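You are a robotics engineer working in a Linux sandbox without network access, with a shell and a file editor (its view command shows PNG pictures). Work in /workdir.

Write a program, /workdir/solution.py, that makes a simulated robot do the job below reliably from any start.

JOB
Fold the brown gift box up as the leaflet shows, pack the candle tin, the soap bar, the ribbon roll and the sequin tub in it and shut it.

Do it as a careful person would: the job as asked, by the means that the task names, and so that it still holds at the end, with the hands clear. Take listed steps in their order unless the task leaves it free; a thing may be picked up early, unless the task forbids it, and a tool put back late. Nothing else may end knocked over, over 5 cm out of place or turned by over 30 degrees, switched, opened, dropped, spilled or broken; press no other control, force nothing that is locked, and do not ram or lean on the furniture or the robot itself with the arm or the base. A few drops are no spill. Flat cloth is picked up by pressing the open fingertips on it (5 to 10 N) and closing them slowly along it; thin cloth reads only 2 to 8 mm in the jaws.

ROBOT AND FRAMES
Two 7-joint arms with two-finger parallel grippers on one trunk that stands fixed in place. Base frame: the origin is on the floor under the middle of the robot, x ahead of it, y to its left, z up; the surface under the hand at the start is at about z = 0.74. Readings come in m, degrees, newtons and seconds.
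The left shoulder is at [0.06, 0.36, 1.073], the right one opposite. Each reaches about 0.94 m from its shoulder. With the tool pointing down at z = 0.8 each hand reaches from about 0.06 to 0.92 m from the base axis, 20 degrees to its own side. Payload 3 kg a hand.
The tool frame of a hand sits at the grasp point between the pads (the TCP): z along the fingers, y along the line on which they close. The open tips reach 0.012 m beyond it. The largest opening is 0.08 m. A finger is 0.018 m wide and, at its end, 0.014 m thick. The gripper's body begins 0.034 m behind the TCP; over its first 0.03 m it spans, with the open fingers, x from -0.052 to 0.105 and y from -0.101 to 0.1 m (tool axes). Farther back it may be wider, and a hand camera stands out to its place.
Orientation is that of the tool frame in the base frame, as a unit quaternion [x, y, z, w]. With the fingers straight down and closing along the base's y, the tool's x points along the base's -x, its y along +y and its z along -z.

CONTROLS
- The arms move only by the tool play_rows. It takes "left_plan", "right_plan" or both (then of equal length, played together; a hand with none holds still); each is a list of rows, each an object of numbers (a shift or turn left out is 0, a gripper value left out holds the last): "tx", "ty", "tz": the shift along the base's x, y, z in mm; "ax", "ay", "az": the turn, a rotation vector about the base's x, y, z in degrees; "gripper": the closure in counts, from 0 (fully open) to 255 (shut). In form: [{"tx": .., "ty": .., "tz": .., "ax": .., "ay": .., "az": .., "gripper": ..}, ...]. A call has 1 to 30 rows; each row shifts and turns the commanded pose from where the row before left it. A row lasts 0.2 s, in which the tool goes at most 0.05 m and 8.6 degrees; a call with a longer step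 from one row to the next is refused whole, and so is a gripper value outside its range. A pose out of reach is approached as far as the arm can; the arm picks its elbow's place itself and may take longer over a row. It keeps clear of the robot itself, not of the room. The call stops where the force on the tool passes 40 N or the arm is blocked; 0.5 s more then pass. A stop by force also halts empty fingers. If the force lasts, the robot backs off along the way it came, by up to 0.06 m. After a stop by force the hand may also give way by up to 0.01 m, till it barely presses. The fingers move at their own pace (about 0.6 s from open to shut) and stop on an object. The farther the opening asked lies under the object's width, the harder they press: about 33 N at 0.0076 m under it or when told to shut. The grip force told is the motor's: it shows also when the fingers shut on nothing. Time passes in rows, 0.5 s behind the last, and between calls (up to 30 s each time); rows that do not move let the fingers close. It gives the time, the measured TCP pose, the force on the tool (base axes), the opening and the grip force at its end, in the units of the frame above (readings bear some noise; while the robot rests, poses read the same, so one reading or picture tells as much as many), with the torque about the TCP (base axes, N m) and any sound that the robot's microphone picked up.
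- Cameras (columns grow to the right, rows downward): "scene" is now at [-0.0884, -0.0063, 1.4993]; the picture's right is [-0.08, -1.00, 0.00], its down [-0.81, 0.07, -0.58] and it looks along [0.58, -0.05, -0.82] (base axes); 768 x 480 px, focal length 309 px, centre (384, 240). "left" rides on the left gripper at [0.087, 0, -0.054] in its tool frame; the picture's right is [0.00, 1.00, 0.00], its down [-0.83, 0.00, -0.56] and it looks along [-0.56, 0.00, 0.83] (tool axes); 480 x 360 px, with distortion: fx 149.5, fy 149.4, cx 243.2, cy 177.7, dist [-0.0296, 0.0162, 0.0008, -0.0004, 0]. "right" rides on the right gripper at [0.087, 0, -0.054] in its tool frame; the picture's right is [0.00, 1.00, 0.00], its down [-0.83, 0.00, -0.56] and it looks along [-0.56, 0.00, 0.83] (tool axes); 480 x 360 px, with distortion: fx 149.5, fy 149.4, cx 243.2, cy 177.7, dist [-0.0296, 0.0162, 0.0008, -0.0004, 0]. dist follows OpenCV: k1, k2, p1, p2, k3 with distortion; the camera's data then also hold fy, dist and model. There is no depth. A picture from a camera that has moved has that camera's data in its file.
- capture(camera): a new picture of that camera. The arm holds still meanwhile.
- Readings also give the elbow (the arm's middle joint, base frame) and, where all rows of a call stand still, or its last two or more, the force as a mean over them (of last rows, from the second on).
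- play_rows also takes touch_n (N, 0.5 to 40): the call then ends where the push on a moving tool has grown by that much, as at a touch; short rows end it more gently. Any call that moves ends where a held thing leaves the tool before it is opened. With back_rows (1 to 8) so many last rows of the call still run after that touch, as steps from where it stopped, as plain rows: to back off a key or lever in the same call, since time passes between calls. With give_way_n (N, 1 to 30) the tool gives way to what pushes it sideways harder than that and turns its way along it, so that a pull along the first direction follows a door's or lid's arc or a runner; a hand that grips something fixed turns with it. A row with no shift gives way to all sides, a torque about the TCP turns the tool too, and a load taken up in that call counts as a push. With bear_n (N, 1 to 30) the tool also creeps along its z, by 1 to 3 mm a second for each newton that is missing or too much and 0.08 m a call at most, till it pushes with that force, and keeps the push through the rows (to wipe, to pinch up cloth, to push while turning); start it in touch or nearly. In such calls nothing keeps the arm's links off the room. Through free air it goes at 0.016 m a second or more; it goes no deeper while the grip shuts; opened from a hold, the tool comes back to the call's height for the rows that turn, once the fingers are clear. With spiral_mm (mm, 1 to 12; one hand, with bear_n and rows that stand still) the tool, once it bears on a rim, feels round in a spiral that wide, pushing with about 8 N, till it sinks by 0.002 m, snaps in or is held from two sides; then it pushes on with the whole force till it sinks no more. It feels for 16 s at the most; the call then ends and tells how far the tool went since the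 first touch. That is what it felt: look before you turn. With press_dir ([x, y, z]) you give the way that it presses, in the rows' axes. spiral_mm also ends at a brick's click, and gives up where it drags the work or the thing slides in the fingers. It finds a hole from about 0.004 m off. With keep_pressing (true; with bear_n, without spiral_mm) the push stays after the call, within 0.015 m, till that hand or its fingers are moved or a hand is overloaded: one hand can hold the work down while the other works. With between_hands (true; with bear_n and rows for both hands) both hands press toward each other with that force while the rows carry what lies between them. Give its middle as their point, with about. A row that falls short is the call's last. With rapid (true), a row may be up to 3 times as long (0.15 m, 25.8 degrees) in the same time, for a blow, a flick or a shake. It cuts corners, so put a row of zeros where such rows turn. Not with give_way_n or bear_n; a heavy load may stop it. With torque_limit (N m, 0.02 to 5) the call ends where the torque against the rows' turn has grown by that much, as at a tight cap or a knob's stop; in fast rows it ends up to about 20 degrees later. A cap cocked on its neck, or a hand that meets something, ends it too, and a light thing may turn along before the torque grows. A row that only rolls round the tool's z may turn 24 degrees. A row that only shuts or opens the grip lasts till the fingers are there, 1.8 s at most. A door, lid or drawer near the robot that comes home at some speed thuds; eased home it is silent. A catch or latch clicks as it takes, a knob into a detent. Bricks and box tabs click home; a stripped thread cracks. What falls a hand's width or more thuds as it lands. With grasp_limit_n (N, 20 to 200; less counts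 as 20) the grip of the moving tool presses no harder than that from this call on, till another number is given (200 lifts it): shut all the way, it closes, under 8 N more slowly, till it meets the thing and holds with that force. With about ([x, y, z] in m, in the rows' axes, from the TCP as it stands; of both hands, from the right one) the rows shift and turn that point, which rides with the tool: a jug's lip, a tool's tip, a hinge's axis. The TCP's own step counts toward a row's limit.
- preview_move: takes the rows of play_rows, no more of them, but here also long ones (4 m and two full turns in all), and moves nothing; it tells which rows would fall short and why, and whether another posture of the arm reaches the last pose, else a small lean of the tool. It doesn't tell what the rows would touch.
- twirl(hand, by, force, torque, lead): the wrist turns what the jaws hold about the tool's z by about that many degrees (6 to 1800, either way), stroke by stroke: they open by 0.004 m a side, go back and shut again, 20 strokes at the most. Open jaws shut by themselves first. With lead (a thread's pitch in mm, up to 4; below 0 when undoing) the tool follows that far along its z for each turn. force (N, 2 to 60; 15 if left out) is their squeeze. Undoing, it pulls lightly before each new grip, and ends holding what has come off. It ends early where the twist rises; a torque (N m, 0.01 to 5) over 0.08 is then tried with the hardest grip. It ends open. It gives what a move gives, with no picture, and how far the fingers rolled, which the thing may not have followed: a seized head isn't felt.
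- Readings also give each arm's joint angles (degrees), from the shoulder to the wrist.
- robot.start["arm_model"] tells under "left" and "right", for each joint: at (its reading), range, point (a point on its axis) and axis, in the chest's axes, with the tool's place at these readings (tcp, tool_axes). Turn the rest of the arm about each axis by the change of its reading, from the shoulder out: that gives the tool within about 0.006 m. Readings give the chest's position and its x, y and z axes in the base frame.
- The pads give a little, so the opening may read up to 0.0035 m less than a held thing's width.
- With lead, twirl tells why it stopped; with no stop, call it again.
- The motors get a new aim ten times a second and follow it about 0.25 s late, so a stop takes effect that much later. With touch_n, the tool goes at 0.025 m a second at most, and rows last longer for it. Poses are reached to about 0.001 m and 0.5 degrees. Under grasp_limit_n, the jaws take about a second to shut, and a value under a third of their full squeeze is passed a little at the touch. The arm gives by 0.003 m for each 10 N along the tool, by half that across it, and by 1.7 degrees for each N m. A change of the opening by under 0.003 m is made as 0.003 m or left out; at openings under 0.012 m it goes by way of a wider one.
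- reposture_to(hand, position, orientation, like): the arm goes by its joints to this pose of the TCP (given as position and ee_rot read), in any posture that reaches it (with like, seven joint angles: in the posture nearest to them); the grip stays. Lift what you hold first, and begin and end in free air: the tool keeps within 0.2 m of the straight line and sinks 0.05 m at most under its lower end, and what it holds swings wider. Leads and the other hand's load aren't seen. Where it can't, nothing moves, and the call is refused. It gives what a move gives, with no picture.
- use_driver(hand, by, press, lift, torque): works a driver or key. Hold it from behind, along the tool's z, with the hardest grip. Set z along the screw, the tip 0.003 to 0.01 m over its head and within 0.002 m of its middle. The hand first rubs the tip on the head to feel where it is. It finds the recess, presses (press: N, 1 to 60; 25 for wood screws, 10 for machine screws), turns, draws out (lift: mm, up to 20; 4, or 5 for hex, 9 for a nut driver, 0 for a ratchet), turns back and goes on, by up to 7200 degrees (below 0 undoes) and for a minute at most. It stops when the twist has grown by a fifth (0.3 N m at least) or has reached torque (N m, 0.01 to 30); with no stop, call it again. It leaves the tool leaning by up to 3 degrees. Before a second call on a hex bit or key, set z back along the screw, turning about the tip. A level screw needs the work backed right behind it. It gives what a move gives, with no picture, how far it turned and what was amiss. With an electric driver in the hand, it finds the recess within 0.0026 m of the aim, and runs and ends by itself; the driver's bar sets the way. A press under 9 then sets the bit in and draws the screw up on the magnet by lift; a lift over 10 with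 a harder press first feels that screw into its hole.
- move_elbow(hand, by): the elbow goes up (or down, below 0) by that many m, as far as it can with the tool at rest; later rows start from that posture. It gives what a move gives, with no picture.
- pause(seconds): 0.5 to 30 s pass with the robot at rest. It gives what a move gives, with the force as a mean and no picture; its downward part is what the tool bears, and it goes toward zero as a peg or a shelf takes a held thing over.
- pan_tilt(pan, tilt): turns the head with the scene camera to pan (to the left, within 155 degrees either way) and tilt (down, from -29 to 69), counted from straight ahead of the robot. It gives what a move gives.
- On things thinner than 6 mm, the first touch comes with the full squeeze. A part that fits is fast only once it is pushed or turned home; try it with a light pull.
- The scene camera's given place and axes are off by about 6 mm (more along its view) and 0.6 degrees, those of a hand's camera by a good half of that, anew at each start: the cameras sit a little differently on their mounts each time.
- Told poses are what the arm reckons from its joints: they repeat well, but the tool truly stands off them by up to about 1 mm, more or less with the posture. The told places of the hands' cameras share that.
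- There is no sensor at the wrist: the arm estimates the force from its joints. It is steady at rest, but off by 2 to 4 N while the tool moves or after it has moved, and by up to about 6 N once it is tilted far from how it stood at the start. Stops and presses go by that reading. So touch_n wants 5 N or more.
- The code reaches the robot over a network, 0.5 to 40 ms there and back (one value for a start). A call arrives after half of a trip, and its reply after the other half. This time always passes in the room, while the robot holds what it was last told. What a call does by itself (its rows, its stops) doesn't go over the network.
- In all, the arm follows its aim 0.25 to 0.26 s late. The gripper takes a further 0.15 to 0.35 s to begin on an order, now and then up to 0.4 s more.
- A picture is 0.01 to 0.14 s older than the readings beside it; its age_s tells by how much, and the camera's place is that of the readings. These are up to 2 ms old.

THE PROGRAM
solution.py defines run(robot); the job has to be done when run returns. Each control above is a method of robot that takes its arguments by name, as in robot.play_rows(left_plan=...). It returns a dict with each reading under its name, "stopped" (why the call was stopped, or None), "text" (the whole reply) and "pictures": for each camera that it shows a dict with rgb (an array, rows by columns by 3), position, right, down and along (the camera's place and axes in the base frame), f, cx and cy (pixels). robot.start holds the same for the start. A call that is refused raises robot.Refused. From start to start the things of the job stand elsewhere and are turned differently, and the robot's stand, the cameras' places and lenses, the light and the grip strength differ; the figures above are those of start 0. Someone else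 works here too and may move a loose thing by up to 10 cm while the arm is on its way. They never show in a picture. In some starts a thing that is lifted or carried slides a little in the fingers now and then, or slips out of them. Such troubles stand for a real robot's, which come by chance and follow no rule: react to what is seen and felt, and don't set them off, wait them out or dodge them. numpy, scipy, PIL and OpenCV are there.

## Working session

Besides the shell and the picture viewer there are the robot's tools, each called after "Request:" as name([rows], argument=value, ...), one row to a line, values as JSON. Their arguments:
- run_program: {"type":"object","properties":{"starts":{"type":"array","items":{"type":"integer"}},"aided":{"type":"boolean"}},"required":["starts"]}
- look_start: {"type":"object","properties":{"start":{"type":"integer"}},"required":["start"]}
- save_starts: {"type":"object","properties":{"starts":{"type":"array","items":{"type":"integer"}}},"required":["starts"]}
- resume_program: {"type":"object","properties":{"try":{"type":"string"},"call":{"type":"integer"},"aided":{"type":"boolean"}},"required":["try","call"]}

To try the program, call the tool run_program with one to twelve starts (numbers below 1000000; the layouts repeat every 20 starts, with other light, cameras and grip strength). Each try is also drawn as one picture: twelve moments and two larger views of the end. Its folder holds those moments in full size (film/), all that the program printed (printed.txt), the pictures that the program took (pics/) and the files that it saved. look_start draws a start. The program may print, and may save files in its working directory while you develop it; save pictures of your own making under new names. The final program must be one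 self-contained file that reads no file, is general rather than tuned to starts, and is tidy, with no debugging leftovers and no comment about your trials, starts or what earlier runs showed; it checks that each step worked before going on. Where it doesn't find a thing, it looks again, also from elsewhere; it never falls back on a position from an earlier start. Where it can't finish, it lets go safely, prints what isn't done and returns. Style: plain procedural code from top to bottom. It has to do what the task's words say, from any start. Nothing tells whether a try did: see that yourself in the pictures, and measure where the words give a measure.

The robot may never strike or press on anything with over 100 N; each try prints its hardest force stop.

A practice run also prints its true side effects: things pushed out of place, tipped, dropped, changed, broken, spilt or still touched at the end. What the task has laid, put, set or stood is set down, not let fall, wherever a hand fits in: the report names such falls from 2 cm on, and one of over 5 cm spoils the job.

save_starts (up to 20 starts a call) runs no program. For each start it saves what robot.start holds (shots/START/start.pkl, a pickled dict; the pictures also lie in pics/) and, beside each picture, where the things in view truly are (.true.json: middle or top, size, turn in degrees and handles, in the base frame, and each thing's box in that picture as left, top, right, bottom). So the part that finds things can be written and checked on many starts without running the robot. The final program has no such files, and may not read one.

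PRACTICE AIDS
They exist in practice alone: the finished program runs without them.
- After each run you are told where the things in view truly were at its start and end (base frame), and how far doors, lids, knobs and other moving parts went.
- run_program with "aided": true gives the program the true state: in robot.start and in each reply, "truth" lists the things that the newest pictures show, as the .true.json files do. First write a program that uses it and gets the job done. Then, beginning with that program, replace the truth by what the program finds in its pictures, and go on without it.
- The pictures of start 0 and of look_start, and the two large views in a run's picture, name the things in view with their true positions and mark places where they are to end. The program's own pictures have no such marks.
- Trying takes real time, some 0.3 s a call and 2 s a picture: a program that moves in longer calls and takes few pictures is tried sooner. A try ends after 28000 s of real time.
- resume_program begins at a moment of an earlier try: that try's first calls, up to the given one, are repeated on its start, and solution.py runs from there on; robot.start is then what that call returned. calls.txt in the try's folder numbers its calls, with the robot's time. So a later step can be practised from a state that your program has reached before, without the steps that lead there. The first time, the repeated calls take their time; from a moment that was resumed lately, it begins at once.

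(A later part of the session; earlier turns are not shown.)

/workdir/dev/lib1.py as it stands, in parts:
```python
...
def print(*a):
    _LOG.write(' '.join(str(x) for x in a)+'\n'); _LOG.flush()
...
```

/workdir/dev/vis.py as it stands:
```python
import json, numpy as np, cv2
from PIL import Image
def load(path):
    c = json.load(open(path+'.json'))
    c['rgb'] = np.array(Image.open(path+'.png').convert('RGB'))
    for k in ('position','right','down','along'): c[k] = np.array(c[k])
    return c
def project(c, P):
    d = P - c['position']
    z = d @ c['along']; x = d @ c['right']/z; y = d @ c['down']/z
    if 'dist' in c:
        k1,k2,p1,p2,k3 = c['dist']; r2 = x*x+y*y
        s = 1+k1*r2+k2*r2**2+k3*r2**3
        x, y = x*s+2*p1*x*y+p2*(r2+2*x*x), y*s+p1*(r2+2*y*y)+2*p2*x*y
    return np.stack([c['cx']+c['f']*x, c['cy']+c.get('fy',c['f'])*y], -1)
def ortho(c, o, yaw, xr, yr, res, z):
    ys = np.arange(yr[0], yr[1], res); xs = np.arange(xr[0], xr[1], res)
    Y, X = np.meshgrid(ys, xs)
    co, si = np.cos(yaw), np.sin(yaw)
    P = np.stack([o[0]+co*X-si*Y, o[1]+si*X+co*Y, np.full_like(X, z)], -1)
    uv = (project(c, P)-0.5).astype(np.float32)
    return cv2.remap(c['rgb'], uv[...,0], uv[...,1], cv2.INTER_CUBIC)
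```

View /workdir/runs/040_start8/film.png

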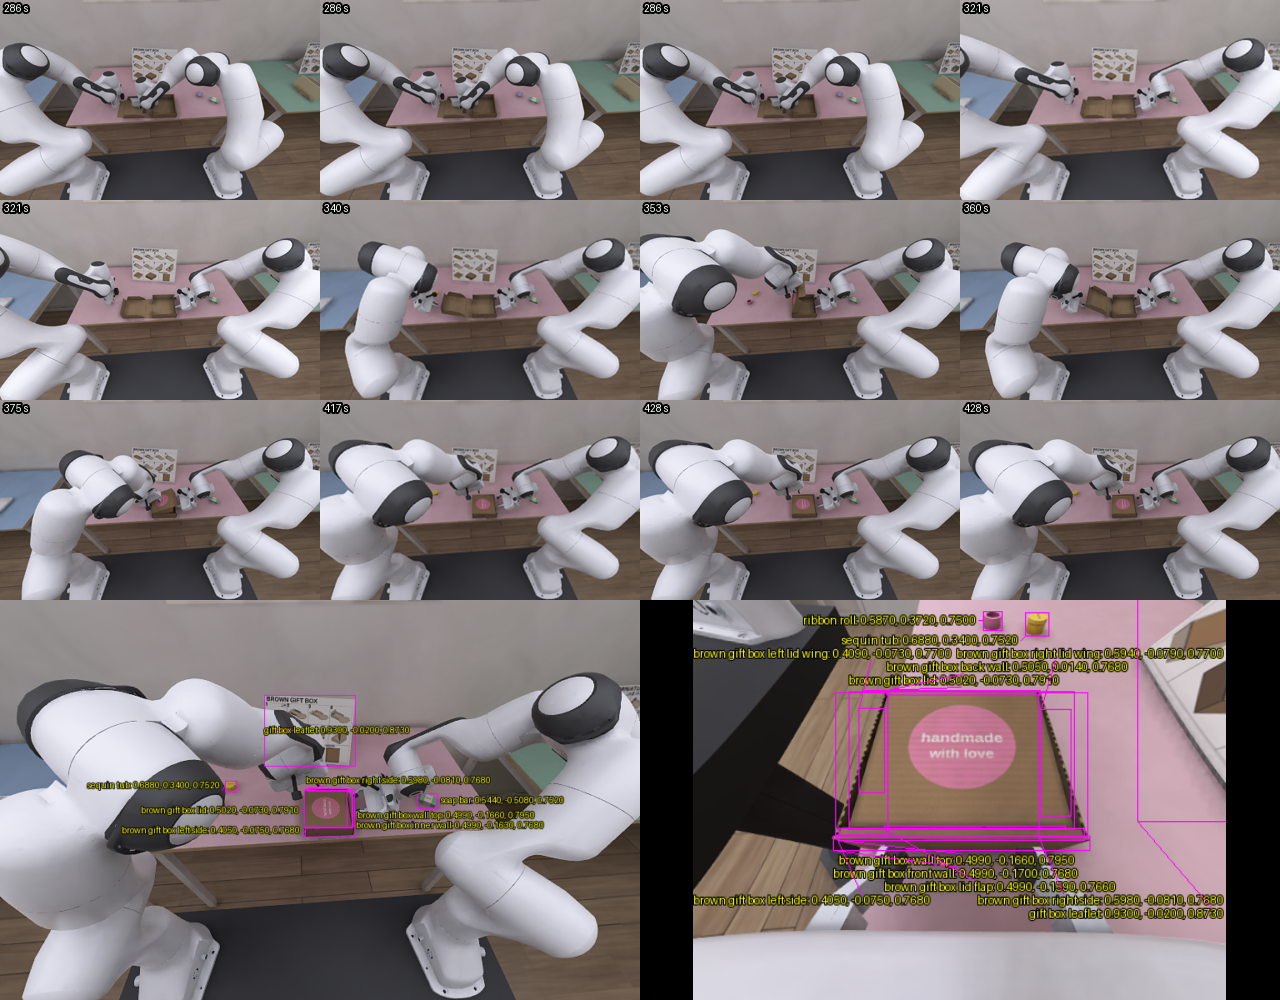

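```bash
cd /workdir; for r in 022 023 024 025 026 027; do echo "=== $r"; sed -n '/^def main\|^def run/,$p' runs/${r}_start8/solution.py | grep -v RESUME | grep -v "try: main\|except Trouble\|log('TROUBLE'\|^def run\|^$" | cut -c1-200; done; for r in 022 024 025; do cut -c1-170 runs/${r}_start8/log.txt | tail -32; done
```

```text
=== 022
    begin(robot); frame_from_truth()
    A, B = 'left', 'right'
    move_both(robot, {A: [at((0,250,150), -X, 0)], B: [at((0,-100,150), -X, 0)]})
    snap(robot)
    drag(robot, A, B, np.array([504,-75,TABLE]))
    move(robot, B, [at((0,-170,90), -Y, 0)])
    for sx in (1, -1):
        snap(robot); frame_from_truth()
        hold(robot, A, at((-sx*25,70,CARD), -X, 80))
        frame_from_truth()
        crease(robot, B, (sx*96.5, -78), sx*X, 53.5, -Y, 151, 10, sx<0)
        move(robot, B, [at((0,-170,90), -Y, 0)])
    hold(robot, A, at((0,100,CARD), -X, 80), sink=7)
    snap(robot); frame_from_truth()
    for sx in (1, -1):
        fold_ear(robot, B, sx, -1)
    move(robot, B, [at((0,-250,150), -Y, 0)])
    snap(robot); rep('end')
=== 023
    begin(robot); snap(robot, 'right'); frame_from_truth()
    A, B = 'left', 'right'
    hold(robot, A, at((0,100,CARD), -X, 80), sink=7, height=25)
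    for sx in (1, -1):
        nudge_side(robot, B, sx, -70, -Y)
    move(robot, B, [at((25,-200,150), -X, 32)])
    hold(robot, A, at((-45,70,CARD), -X, 80), height=25)
    snap(robot, 'right'); frame_from_truth()
    roll_front_wall(robot, B)
    snap(robot, 'left', 'right'); rep('end')
=== 024
    begin(robot); snap(robot, 'right'); frame_from_truth()
    A, B = 'left', 'right'
    hold(robot, A, at((0,100,CARD), -X, 80), sink=7, height=25)
    for sx in (1, -1):
        nudge_side(robot, B, sx, -70, -Y)
    move(robot, B, [at((25,-200,150), -X, 32)])
    hold(robot, A, at((-45,70,CARD), -X, 80), height=25)
    snap(robot, 'right'); frame_from_truth()
    roll_front_wall(robot, B)
    snap(robot, 'left', 'right'); rep('end')
=== 025
    begin(robot); snap(robot, 'right', 'left')
    A, B = 'left', 'right'
    inner = lambda z, g: at((25, -93.2+max(g,10), z), -X, g, -Z, max(g,10)/2, Y)
    for z, g in ((27,18),(29,14),(30,10),(30,6),(28,6),(25,6),(25,30)):
        move(robot, B, [inner(z, g)]*4, speed=25); rep(f'close {z} {g}', B); log(state['reading']['right_grasp_force'])
    snap(robot, 'left', 'right'); rep('end')
=== 026
    begin(robot); snap(robot, 'right', 'left'); frame_from_truth()
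    A, B = 'left', 'right'
    inner = lambda z, g, lean=0: at((25, -93.2+max(g,10), z), -X, g, leaning(-Y, lean), max(g,10)/2, Y)
    for z, g in ((25,42),(14,42),(14,32),(14,24),(14,18),(14,12),(14,0),(14,0),(14,30)):
        move(robot, B, [inner(z, g)]*5, speed=25); rep(f'close {z} {g}', B); log(state['reading']['right_grasp_force'])
    snap(robot, 'left', 'right'); rep('end')
=== 027
    begin(robot); snap(robot, 'right', 'left'); frame_from_truth()
    A, B = 'left', 'right'
    inner = lambda z, g, lean=0: at((25, -88.3, z), -X, g)
    for z, g in ((14,12),(12,12),(10,12),(8,12),(6,12),(4,12),(2,12),(0,12),(20,12),(20,30),(70,30)):
        move(robot, B, [inner(z, g)]*3, speed=25); rep(f'close {z} {g}', B)
    log(state['reading']['text'], list(state['reading']))
    snap(robot, 'left', 'right'); rep('end')
hold t=4.7 r [ 49.4 -20.3  15.6] F[-0.3  0.5  7.9] w=0.0  | box [ 0.6 -0.6  1. ] -1 0
hold t=7.5 l [ 49.8 249.9  14.5] F[-1.5  1.6  5.7] w=0.0  | box [-0.4 -0.6  1. ] -1 0
dragged t=9.9 l [ 51.1 249.8  14.7] F[ 1.2 -0.3  5.1] w=0.0  | box [ 5. -2.  1.] 0 0
hold t=17.5 l [-24.4  70.3  14.3] F[ 0.   2.5 19.5] w=80.0  | box [ 0.1 -0.6  1. ] 0 0
edge t=22.3 r [161.8 -70.8  13.1] F[ 8.3 -0.   5.1] w=0.0  | box [ 0.1 -0.6  1. ] 0 0
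lifted t=25.0 r [156.1 -72.4  31.4] F[ 6.3 -3.9 -2.8] w=0.0 Rs=20 | box [-1.9 -0.6  1. ] -1 0
rest t=26.2 r [168.4 -69.2  32. ] F[ 0.2 -1.4 -0.3] w=0.0 Rs=4 | box [-1.9 -0.6  1. ] -1 0
edge t=28.3 r [159.2 -70.5  13. ] F[ 4.1 -1.   3. ] w=0.0 Rs=4 | box [-1.9 -0.6  1. ] -1 0
lifted t=32.1 r [136.6 -70.7  54.1] F[ 2.8 -0.  -2.5] w=0.0 Rs=57 | box [-2.9 -0.6  1. ] -1 0
bent t=38.4 r [ 76.1 -72.   39.4] F[ 1.7 -0.4  9.7] w=0.0 Rbe=-11 Rfe=-11 Rs=140 | box [-2.9 -0.6  1. ] -1 0 CLR 34 8.18 8.10
done t=40.7 r [120.3 -72.   88.9] F[-1.1  1.8  0.6] w=0.0 Rs=79 | box [-2.9 -0.6  1. ] -1 0 CLR 38 8.18 8.10
hold t=46.3 l [25.7 70.3 14.5] F[-1.6  1.5 18.7] w=80.0 Rs=79 | box [-0.3  0.2  1. ] -1 0
edge t=51.4 r [-160.9  -69.8    2.7] F[-6.8 -1.7  1.2] w=0.0 Rs=79 | box [ 0.7 -0.4  1. ] 0 0 LIM 10 r4
lifted t=55.1 r [-137.7  -70.2   47.3] F[-2.1  0.1 -2.1] w=0.0 Ls=56 Rs=79 | box [ 1.7 -0.4  1. ] 0 0
bent t=61.5 r [-76.2 -70.7  38.2] F[-4.6 -0.8  7.8] w=0.0 Lbe=-16 Lfe=-16 Ls=142 Rs=79 | box [ 1.7 -0.4  1. ] 0 0 CLR 33 8.18 8.3
done t=63.6 r [-121.7  -71.4   89.2] F[ 1.4 -0.4 -1.2] w=0.0 Lbe=-2 Lfe=-2 Ls=80 Rs=79 | box [ 1.7 -0.4  1. ] 0 0 CLR 37 8.18 8.3
hold t=68.1 l [  0.4 100.5  14.5] F[ 0.4  3.1 13.4] w=80.0 Lbe=-2 Lfe=-2 Rs=79 | box [ 0.7 -0.4  1. ] 0 0
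ear 90 t=73.2 r [ 56.6 -99.2  36.1] F[ 0.  -4.9 -0.1] w=0.0 Lbe=-2 Ls=80 Rfe=91 Rs=92 | box [-3.9  2.5  1. ] -1 0
ear bent t=78.1 r [ 71.  -49.4  36.6] F[-0.7 -0.8  0.6] w=0.0 Lbe=-2 Ls=80 Rfe=166 Rs=71 | box [-3.9  2.5  1. ] -1 0 CLR 27 8.18 8.17
ear done t=80.1 r [  58.  -102.2   89.7] F[ 1.9 -0.7  0.4] w=0.0 Lbe=-2 Ls=80 Rfe=94 Rs=71 | box [-3.9  2.5  1. ] -1 0 CLR 31 8.18 8.20
ear 90 t=85.6 r [-58.5 -97.8  37. ] F[ 0.3 -2.1  1.1] w=0.0 Lbe=-2 Lfe=89 Ls=91 Rfe=94 | box [-2.9  1.5  1. ] -1 0 LIM 10 r4
ear bent t=90.5 r [-73.3 -49.7  36.6] F[0.3 0.1 0.4] w=0.0 Lbe=-2 Lfe=160 Ls=75 Rs=71 | box [-2.9  1.5  1. ] -1 0 CLR 26 8.18 8.20
ear done t=92.5 r [ -59.8 -103.2   89.6] F[ 0.2 -1.1 -0.5] w=0.0 Lbe=-2 Lfe=90 Ls=74 Rs=71 | box [-2.9  1.5  1. ] -1 0 CLR 30 8.18 8.20
end t=94.1 Lbe=-2 Ls=74 Rs=71 | box [-2.9  1.5  1. ] -1 0
nudge done t=102.3 r [130.  -69.8  89.5] F[ 0.2 -0.6  0.6] w=0.0 Lbe=-2 Ls=74 Rfe=94 Rs=79 | box [ 0.1 -0.5  1. ] -1 0
nudged t=107.0 r [-111.6  -69.5   50.6] F[-1.2 -0.3 -0.3] w=0.0 Lbe=-2 Lfe=90 Ls=92 Rs=79 | box [-0.9  0.5  1. ] -1 0 CLR 37 8.18 8.19
nudge done t=108.1 r [-130.9  -69.8   89.5] F[-0.4  0.3  0.8] w=0.0 Lbe=-2 Lfe=90 Ls=80 Rs=79 | box [-0.9  0.5  1. ] -1 0
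hold t=113.9 l [-44.9  70.4  14.5] F[ 0.6  2.  19.8] w=80.0 Lbe=-2 Lfe=90 Ls=80 Rfe=94 Rs=79 | box [-0.9  0.5  1. ] -1 0
table t=116.8 r [  25.2 -240.5   13.4] F[-3.3 -3.1  6.8] w=31.7 Lbe=-2 Lfe=90 Ls=80 Rfe=94 Rs=79 | box [-0.3  0.1  1. ] -1 0
edge -3.0 -0.6 t=117.9 r [  25.4 -232.    13.7] F[ 0.6 -9.5  3.3] w=30.7 Lbe=-2 Lfe=90 Ls=80 Rfe=94 Rs=79 | box [-0.3  0.1  1. ] -1 0
edge -6.1 -1.4 t=118.6 r [  25.5 -231.2   13.7] F[ -0.2 -13.7   3.8] w=30.1 Lbe=-2 Lfe=90 Ls=80 Rfe=94 Rs=79 | box [-0.3  0.1  1. ] -1 0
lifted t=122.2 r [  25.5 -213.9   65.8] F[ 2.7 -5.4 -0.5] w=31.4 Lbe=-2 Lfe=90 Ls=80 Rfe=94 Rs=79 fw=18 in=11 top=12 | box [-0.3  2.1  1. ] -1 0
rest t=124.5 r [  25.  -236.1   13.4] F[-3.5 -0.3  7. ] w=31.7 Lbe=-2 Lfe=90 Ls=80 Rfe=94 Rs=79 fw=2 | box [-0.3  2.1  1. ] -1 0
edge -3.0 -2.3 t=125.5 r [  24.7 -230.3   13.6] F[-1.4 -2.2  3.1] w=31.7 Lbe=-2 Lfe=90 Ls=80 Rfe=94 Rs=79 fw=2 | box [-0.3  2.1  1. ] -1 0
edge -7.8 -3.3 t=126.2 r [  24.5 -229.3   13.6] F[-1.6 -9.8  4.4] w=30.4 Lbe=-2 Lfe=90 Ls=80 Rfe=94 Rs=79 fw=2 | box [-0.3  2.1  1. ] -1 0
lifted t=132.5 r [  24.3 -182.9  101.7] F[-0.2 -1.5 -2. ] w=31.7 Lbe=-2 Lfe=90 Ls=80 Rfe=94 Rs=79 fw=46 in=8 top=9 | box [-0.3  2.1  1. ] -1 0
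wall t=133.5 r [  24.5 -167.7  104.1] F[-0.6 -3.   3.1] w=31.7 Lbe=-2 Lfe=90 Ls=80 Rfe=94 Rs=79 fw=56 in=8 top=9 | box [-0.3  2.1  1. ] -1 0
wall t=134.6 r [  24.2 -142.4  107.8] F[-1.8 -0.8  0.3] w=31.7 Lbe=-2 Lfe=90 Ls=80 Rfe=94 Rs=79 fw=72 in=7 top=8 | box [-0.3  2.1  1. ] -1 0
wall t=135.9 r [  24.1 -109.9  107.5] F[ 0.4 -3.8 -1.1] w=31.7 Lbe=-2 Lfe=96 Ls=80 Rfe=96 Rs=79 fw=91 in=6 top=7 | box [-0.3  2.1  1. ] -1 0
wall t=137.1 r [ 24.3 -91.8  96.8] F[-2.1 -3.3  3.4] w=31.7 Lbe=-2 Lfe=114 Ls=80 Rfe=111 Rs=79 fw=94 in=13 top=22 | box [-0.3  2.1  1. ] -1 0
wall t=138.2 r [ 25.1 -80.6  76.6] F[-0.3  0.1  8.5] w=32.3 Lbe=-2 Lfe=105 Ls=80 Rfe=106 Rs=79 fw=93 in=14 top=52 | box [-0.3  2.1  1. ] -1 0
roll t=139.1 r [ 25.3 -81.2  70.2] F[-1.7  0.9 12. ] w=32.6 Lbe=-2 Lfe=106 Ls=82 Rfe=108 Rs=82 fw=90 in=14 top=64 | box [-0.3  2.1  1. ] -1 0 CLR 37 8.18 8.10
roll t=140.2 r [ 25.2 -78.9  61. ] F[-0.5  2.6 10.4] w=32.6 Lbe=-2 Lfe=108 Ls=91 Rfe=112 Rs=92 fw=91 in=13 top=85 | box [-0.3  2.1  1. ] -1 0 CLR 31 8.18 8.10
roll t=141.1 r [ 25.5 -78.4  61.5] F[-8.8 -1.5 34.2] w=32.6 Lbe=-2 Lfe=108 Ls=91 Rfe=111 Rs=92 fw=91 in=14 top=85 | box [-0.3  2.1  1. ] -1 0 CLR 25 8.18 8.10
  !! ['stopped in row 2 (right hand): the force on the tool passed its limit at 53 N (the readings are from after the stop); the commanded pose is now the measured one']
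roll t=141.9 r [ 26.7 -76.6  63.7] F[ 0.2 -2.1  5.7] w=32.0 Lbe=-2 Lfe=106 Ls=90 Rfe=109 Rs=90 fw=91 in=9 top=85 | box [0.7 3.2 1. ] 0 0 CLR 22 8.18 8.10
  !! ['stopped in row 5 (right hand): the force on the tool passed its limit at 48 N (the readings are from after the stop); the commanded pose is now the measured one']
roll t=143.3 r [ 28.  -76.   64.1] F[-1.4  0.1  7.1] w=32.3 Lbe=-2 Lfe=102 Ls=90 Rfe=106 Rs=90 fw=91 in=12 top=84 | box [1.7 3.2 1. ] 0 0 CLR 22 8.18 8.10
  !! ['stopped in row 6 (right hand): the force on the tool passed its limit at 46 N (the readings are from after the stop); the commanded pose is now the measured one']
close t=144.8 r [ 29.4 -75.1  62.8] F[2.4 0.5 3.9] w=37.4 Lbe=-2 Lfe=98 Ls=88 Rfe=101 Rs=89 fw=90 in=28 top=75 | box [1.7 3.2 2. ] 0 0 CLR 22 8.18 8.10
0.4
close t=147.4 r [ 26.1 -81.3  38.9] F[ 1.6  4.4 15.2] w=20.2 Lbe=-2 Lfe=91 Ls=90 Rfe=91 Rs=90 fw=90 in=60 top=98 | box [0.7 2.2 1. ] -1 0 CLR 22 8.18 8.10
7.4
close t=148.7 r [ 25.6 -83.9  38.3] F[-0.5  3.9 13.4] w=19.8 Lbe=-2 Lfe=90 Ls=90 Rfe=90 Rs=90 fw=90 in=62 top=97 | box [0.7 0.2 1. ] -1 0 CLR 23 8.18 8.10
17.2
end t=148.7 Lbe=-2 Lfe=90 Ls=90 Rs=90 fw=90 in=62 top=97 | box [0.7 0.2 1. ] -1 0
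close 27 18 t=150.3 r [ 24.8 -84.6  38.4] F[-0.4 -0.1  2.2] w=20.2 Lbe=-2 Lfe=90 Ls=90 Rs=90 fw=90 in=62 top=97 | box [ 0.7 -0.8  1. ] -1 0 CLR 23 8.18 8.10
6.6
close 29 14 t=151.6 r [ 23.8 -87.7  38.8] F[ 0.1  1.5 -0.8] w=19.5 Lbe=-2 Lfe=90 Ls=90 Rs=90 fw=89 in=64 top=96 | box [-0.2 -2.9  2. ] -2 0 CLR 23 8.18 8.10
16.6
close 30 10 t=153.0 r [ 24.5 -89.   40.5] F[-1.4  3.2  1.7] w=18.2 Lbe=-2 Lfe=90 Ls=89 Rs=89 fw=89 in=71 top=91 | box [ 0.8 -3.8  2. ] -1 1 CLR 22 8.18 8.10
28.3
close 30 6 t=154.3 r [ 24.5 -89.1  40.5] F[-1.6  2.9  1.9] w=17.9 Lbe=-2 Lfe=90 Ls=89 Rs=89 fw=89 in=71 top=91 | box [ 0.8 -3.8  2. ] -1 1 CLR 22 8.18 8.10
27.6
close 28 6 t=155.6 r [ 24.4 -89.5  39.5] F[-1.7  2.7  3.3] w=17.9 Lbe=-2 Lfe=90 Ls=89 Rs=89 fw=89 in=72 top=90 | box [ 0.8 -3.8  2. ] -1 0 CLR 22 8.18 8.10
28.0
close 25 6 t=157.0 r [ 24.5 -89.5  39. ] F[-3.4  2.1  9.9] w=17.9 Lbe=-2 Lfe=90 Ls=89 Rs=89 fw=89 in=74 top=89 | box [ 0.8 -3.8  1. ] -1 0 CLR 23 8.18 8.10
27.7
close 25 30 t=158.7 r [ 25.  -80.4  34.6] F[ 0.5 -2.4  0.8] w=30.7 Lbe=-2 Lfe=91 Ls=89 Rs=89 fw=90 in=63 top=85 | box [ 0.8 -1.8  2. ] -1 0 CLR 23 8.18 8.10
2.4
end t=158.7 Lbe=-2 Lfe=91 Ls=89 Rs=89 fw=90 in=63 top=85 | box [ 0.8 -1.8  2. ] -1 0
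```

```bash
cd /workdir; grep -hE "[RL]s=1[3-9][0-9]" runs/*/log.txt | cut -c1-170 | head -30; grep -lE "[RL]s=1[3-9][0-9]" runs/*/log.txt;  cut -c1-170 runs/026_start8/log.txt | grep close; cut -c1-170 runs/027_start8/log.txt | grep -E "close|!!"; cut -c1-170 runs/028_start8/log.txt
```

```text
bent t=31.9 r [ 84.3 -71.8  44.8] F[ 2.5 -0.6  5. ] w=0.0 Rs=130 | box [-0.7 -1.6  1. ] -2 0 CLR 39 8.18 8.10
bent t=32.8 r [ 79.3 -71.6  39.9] F[ 1.5  0.8 11.3] w=0.0 Rbe=-6 Rfe=-6 Rs=138 | box [-0.7 -1.6  1. ] -2 0 CLR 35 8.18 8.10
bent t=33.8 r [ 75.2 -71.7  34.6] F[-0.2  0.5 22.6] w=0.0 Rbe=-20 Rfe=-20 Rs=145 | box [-0.7 -1.6  1. ] -2 0 CLR 32 8.18 8.10
bent t=38.4 r [ 76.1 -72.   39.4] F[ 1.7 -0.4  9.7] w=0.0 Rbe=-11 Rfe=-11 Rs=140 | box [-2.9 -0.6  1. ] -1 0 CLR 34 8.18 8.10
bent t=61.5 r [-76.2 -70.7  38.2] F[-4.6 -0.8  7.8] w=0.0 Lbe=-16 Lfe=-16 Ls=142 Rs=79 | box [ 1.7 -0.4  1. ] 0 0 CLR 33 8.18 8.3
runs/018_start8/log.txt
runs/022_start8/log.txt
close 25 42 t=160.3 r [ 24.3 -73.4  35.7] F[-0.7  0.4  1.6] w=41.9 Lbe=-2 Ls=89 Rs=89 fw=87 in=58 top=81 | box [-0.3  1.6  1. ] -1 0 CLR 24 8.18 8.10
close 14 42 t=162.2 r [ 24.6 -73.4  23.8] F[-0.8 -0.9  1.4] w=41.9 Lbe=-2 Ls=89 Rs=89 fw=88 in=60 top=80 | box [-0.2  0.6  1. ] -1 0 CLR 24 8.18 8.22
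close 14 32 t=164.0 r [ 23.6 -78.2  23.8] F[-0.9  1.1  0.2] w=33.0 Lbe=-2 Ls=89 Rs=89 fw=88 in=72 top=81 | box [-0.2 -0.4  2. ] -2 0 CLR 23 8.18 8.18
close 14 24 t=164.8 r [ 24.2 -82.5  23.7] F[-1.2  1.  -0.1] w=23.4 Lbe=-2 Ls=89 Rs=89 fw=89 in=75 top=88 | box [-0.2  0.6  2. ] -1 0 CLR 23 8.18 8.18
close 14 18 t=166.4 r [ 25.1 -84.3  25.8] F[ 0.7 -0.9 -0.3] w=20.8 Lbe=-2 Ls=89 Rs=89 fw=89 in=82 top=84 | box [ 0.8 -0.4  2. ] -1 1 CLR 24 8.18 8.18
close 14 12 t=167.9 r [ 25.  -87.2  26.1] F[ 2.7 -1.2  0.5] w=16.0 Lbe=-2 Ls=88 Rs=88 fw=89 in=97 top=74 | box [ 0.8 -1.4  2. ] -1 1 CLR 23 8.18 8.18
close 14 0 t=169.4 r [ 24.7 -88.2  25.3] F[ 0.1 -1.1 -1.7] w=9.3 Lbe=-2 Ls=88 Rs=88 fw=90 in=108 top=72 | box [0.8 0.6 2. ] -1 0 CLR 24 8.18 8.18
close 14 0 t=171.0 r [ 24.8 -88.1  25.4] F[ 0.2 -0.9 -1.7] w=9.3 Lbe=-2 Ls=88 Rs=88 fw=90 in=108 top=72 | box [0.8 0.6 2. ] -1 0 CLR 24 8.18 8.18
close 14 30 t=172.9 r [ 25.2 -78.4  25.7] F[-0.7 -0.   0. ] w=30.1 Lbe=-2 Ls=88 Rs=88 fw=90 in=104 top=76 | box [0.7 2.6 2. ] -1 0 CLR 23 8.18 8.18
close 14 12 t=174.9 r [ 25.2 -88.1  25.7] F[-0.7 -0.2 -0.9] w=12.2 Lbe=-2 Ls=88 Rs=88 fw=90 in=103 top=76 | box [0.2 0.1 2. ] -1 0 CLR 24 8.18 8.18
close 12 12 t=176.0 r [ 25.2 -88.2  23.5] F[ 0.2  0.  -0.2] w=12.2 Lbe=-2 Ls=89 Rs=89 fw=90 in=102 top=77 | box [0.2 0.1 1. ] -1 0 CLR 24 8.18 8.18
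close 10 12 t=177.1 r [ 25.4 -88.1  23.1] F[-0.2 -0.5  3.1] w=12.2 Lbe=-2 Ls=89 Rs=89 fw=90 in=99 top=80 | box [0.2 0.1 1. ] -1 0 CLR 24 8.18 8.18
  !! ['heard: click, click']
close 8 12 t=178.3 r [ 25.7 -87.9  23. ] F[-1.5 -1.4  6.4] w=12.2 Lbe=-2 Ls=89 Rs=89 fw=90 in=99 top=80 | box [0.2 0.1 1. ] -1 0 CLR 23 8.18 8.18
close 6 12 t=179.4 r [ 25.7 -87.9  23. ] F[-1.3 -0.4 10.7] w=12.2 Lbe=-2 Ls=89 Rs=89 fw=90 in=99 top=80 | box [0.2 0.1 1. ] -1 0 CLR 23 8.18 8.18
close 4 12 t=180.5 r [ 25.4 -87.8  23. ] F[-2.9 -0.9 15. ] w=12.2 Lbe=-2 Ls=89 Rs=89 fw=90 in=97 top=82 | box [0.2 0.1 1. ] -1 0 CLR 23 8.18 8.18
close 2 12 t=181.7 r [ 25.4 -87.6  22.5] F[-4.5 -1.  19.3] w=12.5 Lbe=-2 Ls=89 Rs=89 fw=90 in=93 top=86 | box [0.2 0.1 1. ] -1 0 CLR 22 8.18 8.18
close 0 12 t=182.8 r [ 25.9 -87.4  22.2] F[-5.9 -2.  22.9] w=12.8 Lbe=-2 Ls=89 Rs=89 fw=90 in=90 top=90 | box [0.2 0.1 1. ] -1 0 CLR 23 8.18 8.18
close 20 12 t=184.5 r [ 24.9 -88.5  31.7] F[-0.6 -1.8 -0.5] w=12.2 Lbe=-2 Ls=89 Rs=89 fw=90 in=90 top=90 | box [0.2 0.1 1. ] -1 0 CLR 22 8.18 8.18
close 20 30 t=186.1 r [ 24.9 -88.5  31.7] F[-0.9 -2.  -0.7] w=30.1 Lbe=-2 Ls=89 Rs=89 fw=90 in=90 top=90 | box [0.2 0.1 2. ] -1 0 CLR 25 8.18 8.10
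close 70 30 t=189.0 r [ 25.1 -88.2  81.8] F[-0.2 -0.8  0.8] w=30.1 Lbe=-2 Ls=89 Rs=89 fw=90 in=90 top=90 | box [0.2 0.1 2. ] -1 0 CLR 24 8.18 8.10
hold t=197.3 r [  0.9 -85.3  68.7] F[ 2.1 -1.1 20.3] w=69.8 Lbe=-2 Ls=89 Rs=89 fw=90 in=90 top=90 | box [-0.2  0.1  2. ] -1 0 CLR 26 8.18 8.18
ear 90 t=202.4 l [60.1 97.5 47. ] F[0.1 2.4 0.8] w=0.0 Lfe=90 Ls=89 Rbe=92 Rfe=90 Rs=89 fw=90 in=90 top=90 | box [-0.2  0.1  2. ] -1 0
ear bent t=207.0 l [65.8 56.  46.8] F[-2.7  0.5 -0.3] w=0.0 Lbe=-2 Lfe=90 Ls=89 Rbe=161 Rfe=90 Rs=89 fw=90 in=90 top=90 | box [-0.2  0.1  2. ] -1 0
ear done t=208.7 l [ 61.3 102.   99.8] F[-0.5  0.4  0.2] w=0.0 Lfe=90 Ls=89 Rbe=91 Rfe=90 Rs=89 fw=90 in=90 top=90 | box [-0.2  0.1  2. ] -1 0
ear 90 t=214.0 l [-55.7  97.2  47. ] F[ 0.1  2.6 -1. ] w=0.0 Lbe=93 Lfe=90 Ls=89 Rbe=91 Rfe=90 Rs=89 fw=90 in=90 top=90 | box [-0.2  0.1  2. ] -1 0
ear bent t=218.5 l [-61.9  56.4  46.7] F[-1.1  1.4  0.6] w=0.0 Lbe=155 Lfe=90 Ls=89 Rbe=91 Rfe=90 Rs=89 fw=90 in=90 top=90 | box [-0.2  0.1  2. ] -1 0
ear done t=220.3 l [-57.3 102.4  99.5] F[-0.7  2.1 -0.7] w=0.0 Lbe=87 Lfe=90 Ls=89 Rbe=91 Rfe=90 Rs=89 fw=90 in=90 top=90 | box [-0.2  0.1  2. ] -1 0
away t=222.0 Lfe=90 Ls=89 Rbe=91 Rfe=90 Rs=89 fw=90 in=90 top=90 | box [-0.2  0.1  2. ] -1 0
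hold t=228.4 r [  0.6 140.2  16.4] F[-0.6 -3.2 15.6] w=79.7 Lbe=87 Ls=89 Rbe=91 Rs=89 in=90 | box [ 0.4 -0.6  2. ] -1 0 CLR 38 8.19 8.18
table t=231.9 l [160.8 282.   19.9] F[-0.5 -0.5  0.3] w=0.0 Lbe=87 Ls=89 Rbe=91 Rs=89 in=90 | box [ 0.4 -0.6  2. ] -1 0 CLR 21 5.7 6.4
edge -3.0 -0.8 t=233.0 l [149.8 282.1  29. ] F[0.2 1.1 0.5] w=0.0 Lbe=87 Ls=89 Rbe=91 Rs=89 in=90 | box [ 0.4 -0.6  2. ] -1 0 CLR 20 5.7 6.4
edge -6.3 -4.6 t=233.7 l [146.  282.2  28.4] F[-1.4 -0.7 -0.2] w=0.0 Lbe=87 Ls=89 Rbe=91 Rs=89 in=90 | box [ 0.4 -0.6  2. ] -1 0 CLR 20 5.7 6.4
edge -10.1 -7.4 t=234.5 l [143.2 282.3  29.1] F[-1.5  0.4 -1. ] w=0.0 Lbe=87 Ls=89 Rbe=91 Rs=89 in=90 | box [ 0.4 -0.6  2. ] -1 0 CLR 21 5.7 6.4
edge -12.9 -10.8 t=235.2 l [139.8 282.4  29.4] F[-0.5 -0.1  1.1] w=0.0 Lbe=87 Ls=89 Rbe=91 Rs=89 in=90 | box [ 0.4 -0.6  2. ] -1 0 CLR 21 5.7 6.4
edge -16.3 -13.4 t=235.9 l [137.2 282.4  29.2] F[ 0.3 -1.1 -0.8] w=0.0 Lbe=87 Ls=89 Rbe=91 Rs=89 in=90 | box [ 0.4 -0.6  2. ] -1 0 CLR 21 5.7 6.4
lifted t=238.5 l [130.3 281.7  46.7] F[ 0.2  2.1 -0.8] w=0.0 Lbe=87 Ls=89 Rbe=91 Rs=89 in=90 | box [ 0.4 -0.6  2. ] -1 0 CLR 19 5.7 6.4
rest t=240.0 l [144.3 282.   27.9] F[-0.9 -0.8 -0.6] w=0.0 Lbe=87 Ls=89 Rbe=91 Rs=89 in=90 | box [0.3 0.4 2. ] -1 0 CLR 19 5.7 6.4
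edge -3.0 -0.6 t=240.9 l [150.  281.8  28.4] F[-0.1  0.3 -1.8] w=0.0 Lbe=87 Ls=89 Rbe=91 Rs=89 in=90 | box [0.3 0.4 2. ] -1 0 CLR 21 5.7 6.4
edge -6.1 -4.1 t=241.7 l [146.5 281.8  28.5] F[-1.2 -0.  -1. ] w=0.0 Lbe=87 Ls=89 Rbe=91 Rs=89 in=90 | box [0.3 0.4 2. ] -1 0 CLR 21 5.7 6.4
edge -9.6 -7.1 t=242.4 l [143.5 281.7  28.9] F[-1.  -0.3 -1.3] w=0.0 Lbe=87 Ls=89 Rbe=91 Rs=89 in=90 | box [0.3 0.4 2. ] -1 0 CLR 21 5.7 6.4
edge -12.6 -10.3 t=243.1 l [140.3 281.8  28.7] F[-1.1 -0.8 -0.3] w=0.0 Lbe=87 Ls=89 Rbe=91 Rs=89 in=90 | box [0.3 0.4 2. ] -1 0 CLR 21 5.7 6.4
edge -15.8 -13.6 t=244.0 l [137.  281.9  28.5] F[ 0.1 -0.9 -1.9] w=0.0 Lbe=87 Ls=89 Rbe=91 Rs=89 in=90 | box [0.3 0.4 2. ] -1 0 CLR 21 5.7 6.4
lifted t=248.3 l [116.4 282.7  66.8] F[ 1.1  1.1 -1.5] w=0.0 Lbe=87 Ls=89 Rbe=91 Rs=89 in=90 | box [0.3 0.4 2. ] -1 0 CLR 18 5.7 6.4
bent t=254.7 l [ 64.4 283.9  35.3] F[-0.6  0.6  0.2] w=0.0 Lbe=87 Ls=89 Rbe=91 Rs=89 in=90 | box [0.3 0.4 2. ] -1 0 CLR 24 5.8 6.4
done t=256.9 l [117.6 284.   98.4] F[-1.7  0.7 -2.2] w=0.0 Lbe=87 Ls=89 Rbe=91 Rs=89 in=90 | box [0.3 0.4 2. ] -1 0 CLR 28 8.10 8.18
table t=260.9 l [-156.4  282.2   12.3] F[0.3 2.9 0. ] w=0.0 Lbe=87 Ls=89 Rbe=91 Rs=89 in=90 | box [-0.6 -0.7  2. ] -1 0 CLR 24 8.24 8.18 LIM 6 l4
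edge -3.0 -5.8 t=262.1 l [-144.9  281.8   20.9] F[ 0.3  1.1 -0.8] w=0.0 Lbe=87 Ls=89 Rbe=91 Rs=89 in=90 | box [-0.6 -0.7  2. ] -1 0
edge -11.3 -12.8 t=263.0 l [-137.8  282.6   20.9] F[-1.3  2.4  1. ] w=0.0 Lbe=87 Ls=89 Rbe=91 Rs=89 in=90 | box [-0.6 -0.7  2. ] -1 0 CLR 38 8.11 8.18
edge -18.3 -20.0 t=263.9 l [-130.7  281.7   20.7] F[-0.4  1.1 -0.5] w=0.0 Lbe=87 Ls=89 Rbe=91 Rs=89 in=90 | box [-0.6 -0.7  2. ] -1 0 CLR 33 8.11 8.18
edge -25.5 -27.7 t=264.9 l [-123.  282.   21.] F[-0.1  2.1  0.9] w=0.0 Lbe=87 Ls=89 Rbe=91 Rs=89 in=90 | box [-0.6 -0.7  2. ] -1 0 CLR 29 8.11 8.18
edge -33.2 -35.4 t=265.8 l [-115.3  281.6   20.8] F[ 0.1  1.3 -0.2] w=0.0 Lbe=87 Ls=89 Rbe=91 Rs=89 in=90 | box [-0.6 -0.7  2. ] -1 0 CLR 24 8.11 8.18
lifted t=270.1 l [-90.8 282.8  58.9] F[-0.8  0.6 -1.1] w=0.0 Lbe=87 Ls=89 Rbe=91 Rs=89 in=90 | box [-0.6 -0.7  2. ] -1 0 CLR 20 8.3 8.18
bent t=276.3 l [-38.7 284.2  34.6] F[-0.1  1.1  0.9] w=0.0 Lbe=87 Ls=89 Rbe=91 Rs=89 in=90 | box [-0.6 -0.7  2. ] -1 0 CLR 24 8.19 8.18
done t=279.0 l [-113.7  284.8   97.9] F[-1.6 -0.5  0.8] w=0.0 Lbe=87 Ls=89 Rbe=91 Rs=89 in=90 | box [ 0.4 -0.6  2. ] -1 0 CLR 28 8.19 8.18 LIM 8 l4
table t=282.3 l [ 57.5 379.1  18.1] F[-1.2  0.8  0.9] w=0.0 Lbe=87 Ls=89 Rbe=91 Rs=89 in=90 | box [ 0.4 -0.6  2. ] -1 0 LIM 8 l4
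edge -3.0 -3.9 t=283.4 l [ 56.9 367.5  26.6] F[0.7 0.7 0.1] w=0.0 Lbe=87 Ls=89 Rbe=91 Rs=89 in=90 | box [ 0.4 -0.6  2. ] -1 0
edge -9.4 -10.4 t=284.3 l [ 57.2 361.   27.1] F[-0.9  2.3 -1.1] w=0.0 Lbe=87 Ls=89 Rbe=91 Rs=89 in=90 | box [ 0.4 -0.6  2. ] -1 0
edge -15.9 -16.5 t=285.3 l [ 56.5 354.9  26.4] F[ 0.7  0.5 -1.6] w=0.0 Lbe=87 Ls=89 Rbe=91 Rs=89 in=90 | box [ 0.4 -0.6  2. ] -1 0
edge -22.0 -23.1 t=286.2 l [ 56.5 348.3  26. ] F[ 0.1  1.7 -1.8] w=0.0 Lbe=87 Ls=89 Rbe=91 Rs=89 in=90 | box [ 0.4 -0.6  2. ] -1 0
edge -28.6 -29.7 t=287.1 l [ 56.5 341.7  26.1] F[-1.3  2.6  0. ] w=0.0 Lbe=87 Ls=89 Rbe=91 Rs=89 in=90 | box [ 0.4 -0.6  2. ] -1 0
lifted t=289.7 l [ 57.  332.1  44.7] F[-2.3  2.2 -0.5] w=0.0 Lbe=87 Ls=89 Rbe=91 Rs=89 in=90 | box [ 0.4 -0.6  2. ] -1 0
rest t=291.2 l [ 56.6 345.9  25.9] F[ 0.7  0.1 -0.4] w=0.0 Lbe=87 Ls=89 Rbe=91 Rs=89 in=90 | box [ 0.4 -0.6  2. ] -1 0
edge -3.0 -4.2 t=292.7 l [ 56.8 367.2  27.1] F[ 0.8  0.3 -1.4] w=0.0 Lbe=87 Ls=89 Rbe=91 Rs=89 in=90 | box [ 0.4 -0.6  2. ] -1 0
edge -9.7 -10.4 t=293.6 l [ 57.3 361.   26.2] F[-0.8  0.9  0.1] w=0.0 Lbe=87 Ls=89 Rbe=91 Rs=89 in=90 | box [ 0.4 -0.6  2. ] -1 0
edge -15.9 -17.1 t=294.6 l [ 57.5 354.3  26.6] F[-1.5  1.8  0.2] w=0.0 Lbe=87 Ls=89 Rbe=91 Rs=89 in=90 | box [ 0.4 -0.6  2. ] -1 0
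edge -22.6 -23.9 t=295.5 l [ 56.5 347.5  27. ] F[-2.   0.7  0.5] w=0.0 Lbe=87 Ls=89 Rbe=91 Rs=89 in=90 | box [ 0.4 -0.6  2. ] -1 0
edge -29.4 -30.1 t=296.4 l [ 56.6 341.3  26.2] F[-0.8  2.6  0.7] w=0.0 Lbe=87 Ls=89 Rbe=91 Rs=89 in=90 | box [ 0.4 -0.6  2. ] -1 0
lifted t=300.8 l [ 57.  317.4  65.1] F[-0.2  0.5 -1. ] w=0.0 Lbe=87 Ls=89 Rbe=91 Rs=89 in=90 | box [ 0.4 -0.6  2. ] -1 0
bent t=307.2 l [ 57.1 262.9  26.3] F[-1.6  0.3  1.1] w=0.0 Lbe=87 Ls=89 Rbe=91 Rs=89 in=90 | box [ 0.4 -0.6  2. ] -1 0 CLR 7 8.9 8.10
done t=309.5 l [ 57.3 335.7  97.7] F[ 0.1  1.8 -0.2] w=0.0 Lbe=87 Ls=89 Rbe=91 Rs=89 in=90 | box [ 0.4 -0.6  2. ] -1 0 CLR 10 8.9 8.18
end t=309.5 Lbe=87 Ls=89 Rbe=91 Rs=89 in=90 | box [ 0.4 -0.6  2. ] -1 0
```

```bash
cd /workdir; cat dev/layouts.py; python3 - <<'E'
import pickle, numpy as np
L = pickle.load(open('dev/layouts.pkl','rb'))
print(type(L), type(L[0]), str(L[0])[:300])
E
```

```text
import sys, json, pickle; sys.path.insert(0,'/workdir/dev')
import numpy as np, cv2
from vis import *
OUT = np.array([(0,-204),(91,-204),(98,-147),(137,-147),(150,-127),(150,127),(137,147),(92,150),(123,170),(137,197),(137,292),(92,312),(76,363),(0,363)],float)
OUT = np.vstack([OUT, OUT[::-1]*[-1,1]])
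tiles=[]; LAY={}
for n in range(20):
    T={}
    for cam in ('left','right','scene'):
        T.update({t['name']:t for t in json.load(open(f'/workdir/shots/{n}/pics/000_{cam}.true.json'))['things']})
    c = load(f'/workdir/shots/{n}/pics/000_scene')
    im = ortho(c,(0,0),0,(0.1,1.1),(-0.65,0.65),0.002,0.74)
    f = im.astype(float); pink = (f[...,2]>f[...,1]*1.01)&(f[...,0]>f[...,1]*1.1)&(f[...,0]>100)
    pink = cv2.morphologyEx(pink.astype(np.uint8),cv2.MORPH_OPEN,np.ones((9,9)))
    first = pink.argmax(0)*2+100.; ys=np.arange(pink.shape[1])*2-650.
    best=max(((np.sum(np.abs(first-(a+b*ys))<3),a,b) for a in range(120,620,2) for b in np.arange(-.25,.25,.005)))
    b=T['brown gift box']; L=T.get('gift box leaflet')
    bc=np.array(b['centre'])*1000
    ty=-np.degrees(np.arctan(best[2])); nrm=np.array([np.cos(np.radians(ty)),np.sin(np.radians(ty))])
    dist=lambda p:(np.array(p[:2])-[best[1],0])@nrm
    print(n,'edge x0',best[1],'yaw %.0f'%ty,'box',bc[:2].round(),b['yaw'],'from edge %.0f'%dist(bc), ('leaflet %s yaw %s from edge %.0f'%(np.round(np.array(L['centre'][:2])*1000),L['yaw'],dist(np.array(L['centre'])*1000)-96) if L else ''))
    LAY[n]=dict(edge=(best[1],ty),things=T)
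    cv2.line(im,(0,int((best[1]+best[2]*-650-100)/2)),(650,int((best[1]+best[2]*650-100)/2)),(0,0,255),1)
    im=np.ascontiguousarray(im[::-1,::-1]); cv2.putText(im,str(n),(10,40),0,1.3,(255,0,0),2)
    tiles.append(cv2.resize(im,None,fx=.6,fy=.6,interpolation=cv2.INTER_AREA))
pickle.dump(LAY,open('/workdir/dev/layouts.pkl','wb'))
Image.fromarray(np.vstack([np.hstack(tiles[i:i+5]) for i in range(0,20,5)])).save('/workdir/pics/a.png')
<class 'dict'> <class 'dict'> {'edge': (256, np.float64(-1.2722218725854067e-14)), 'things': {'brown gift box': {'name': 'brown gift box', 'centre': [0.424, -0.176, 0.741], 'size': [0.193, 0.183, 0.003], 'yaw': 0.0, 'tilt': 0, 'foot_top_z': [0.74, 0.743], 'box': [398, 212, 469, 270]}, 'candle tin': {'name': 'candle tin', 'centre
```

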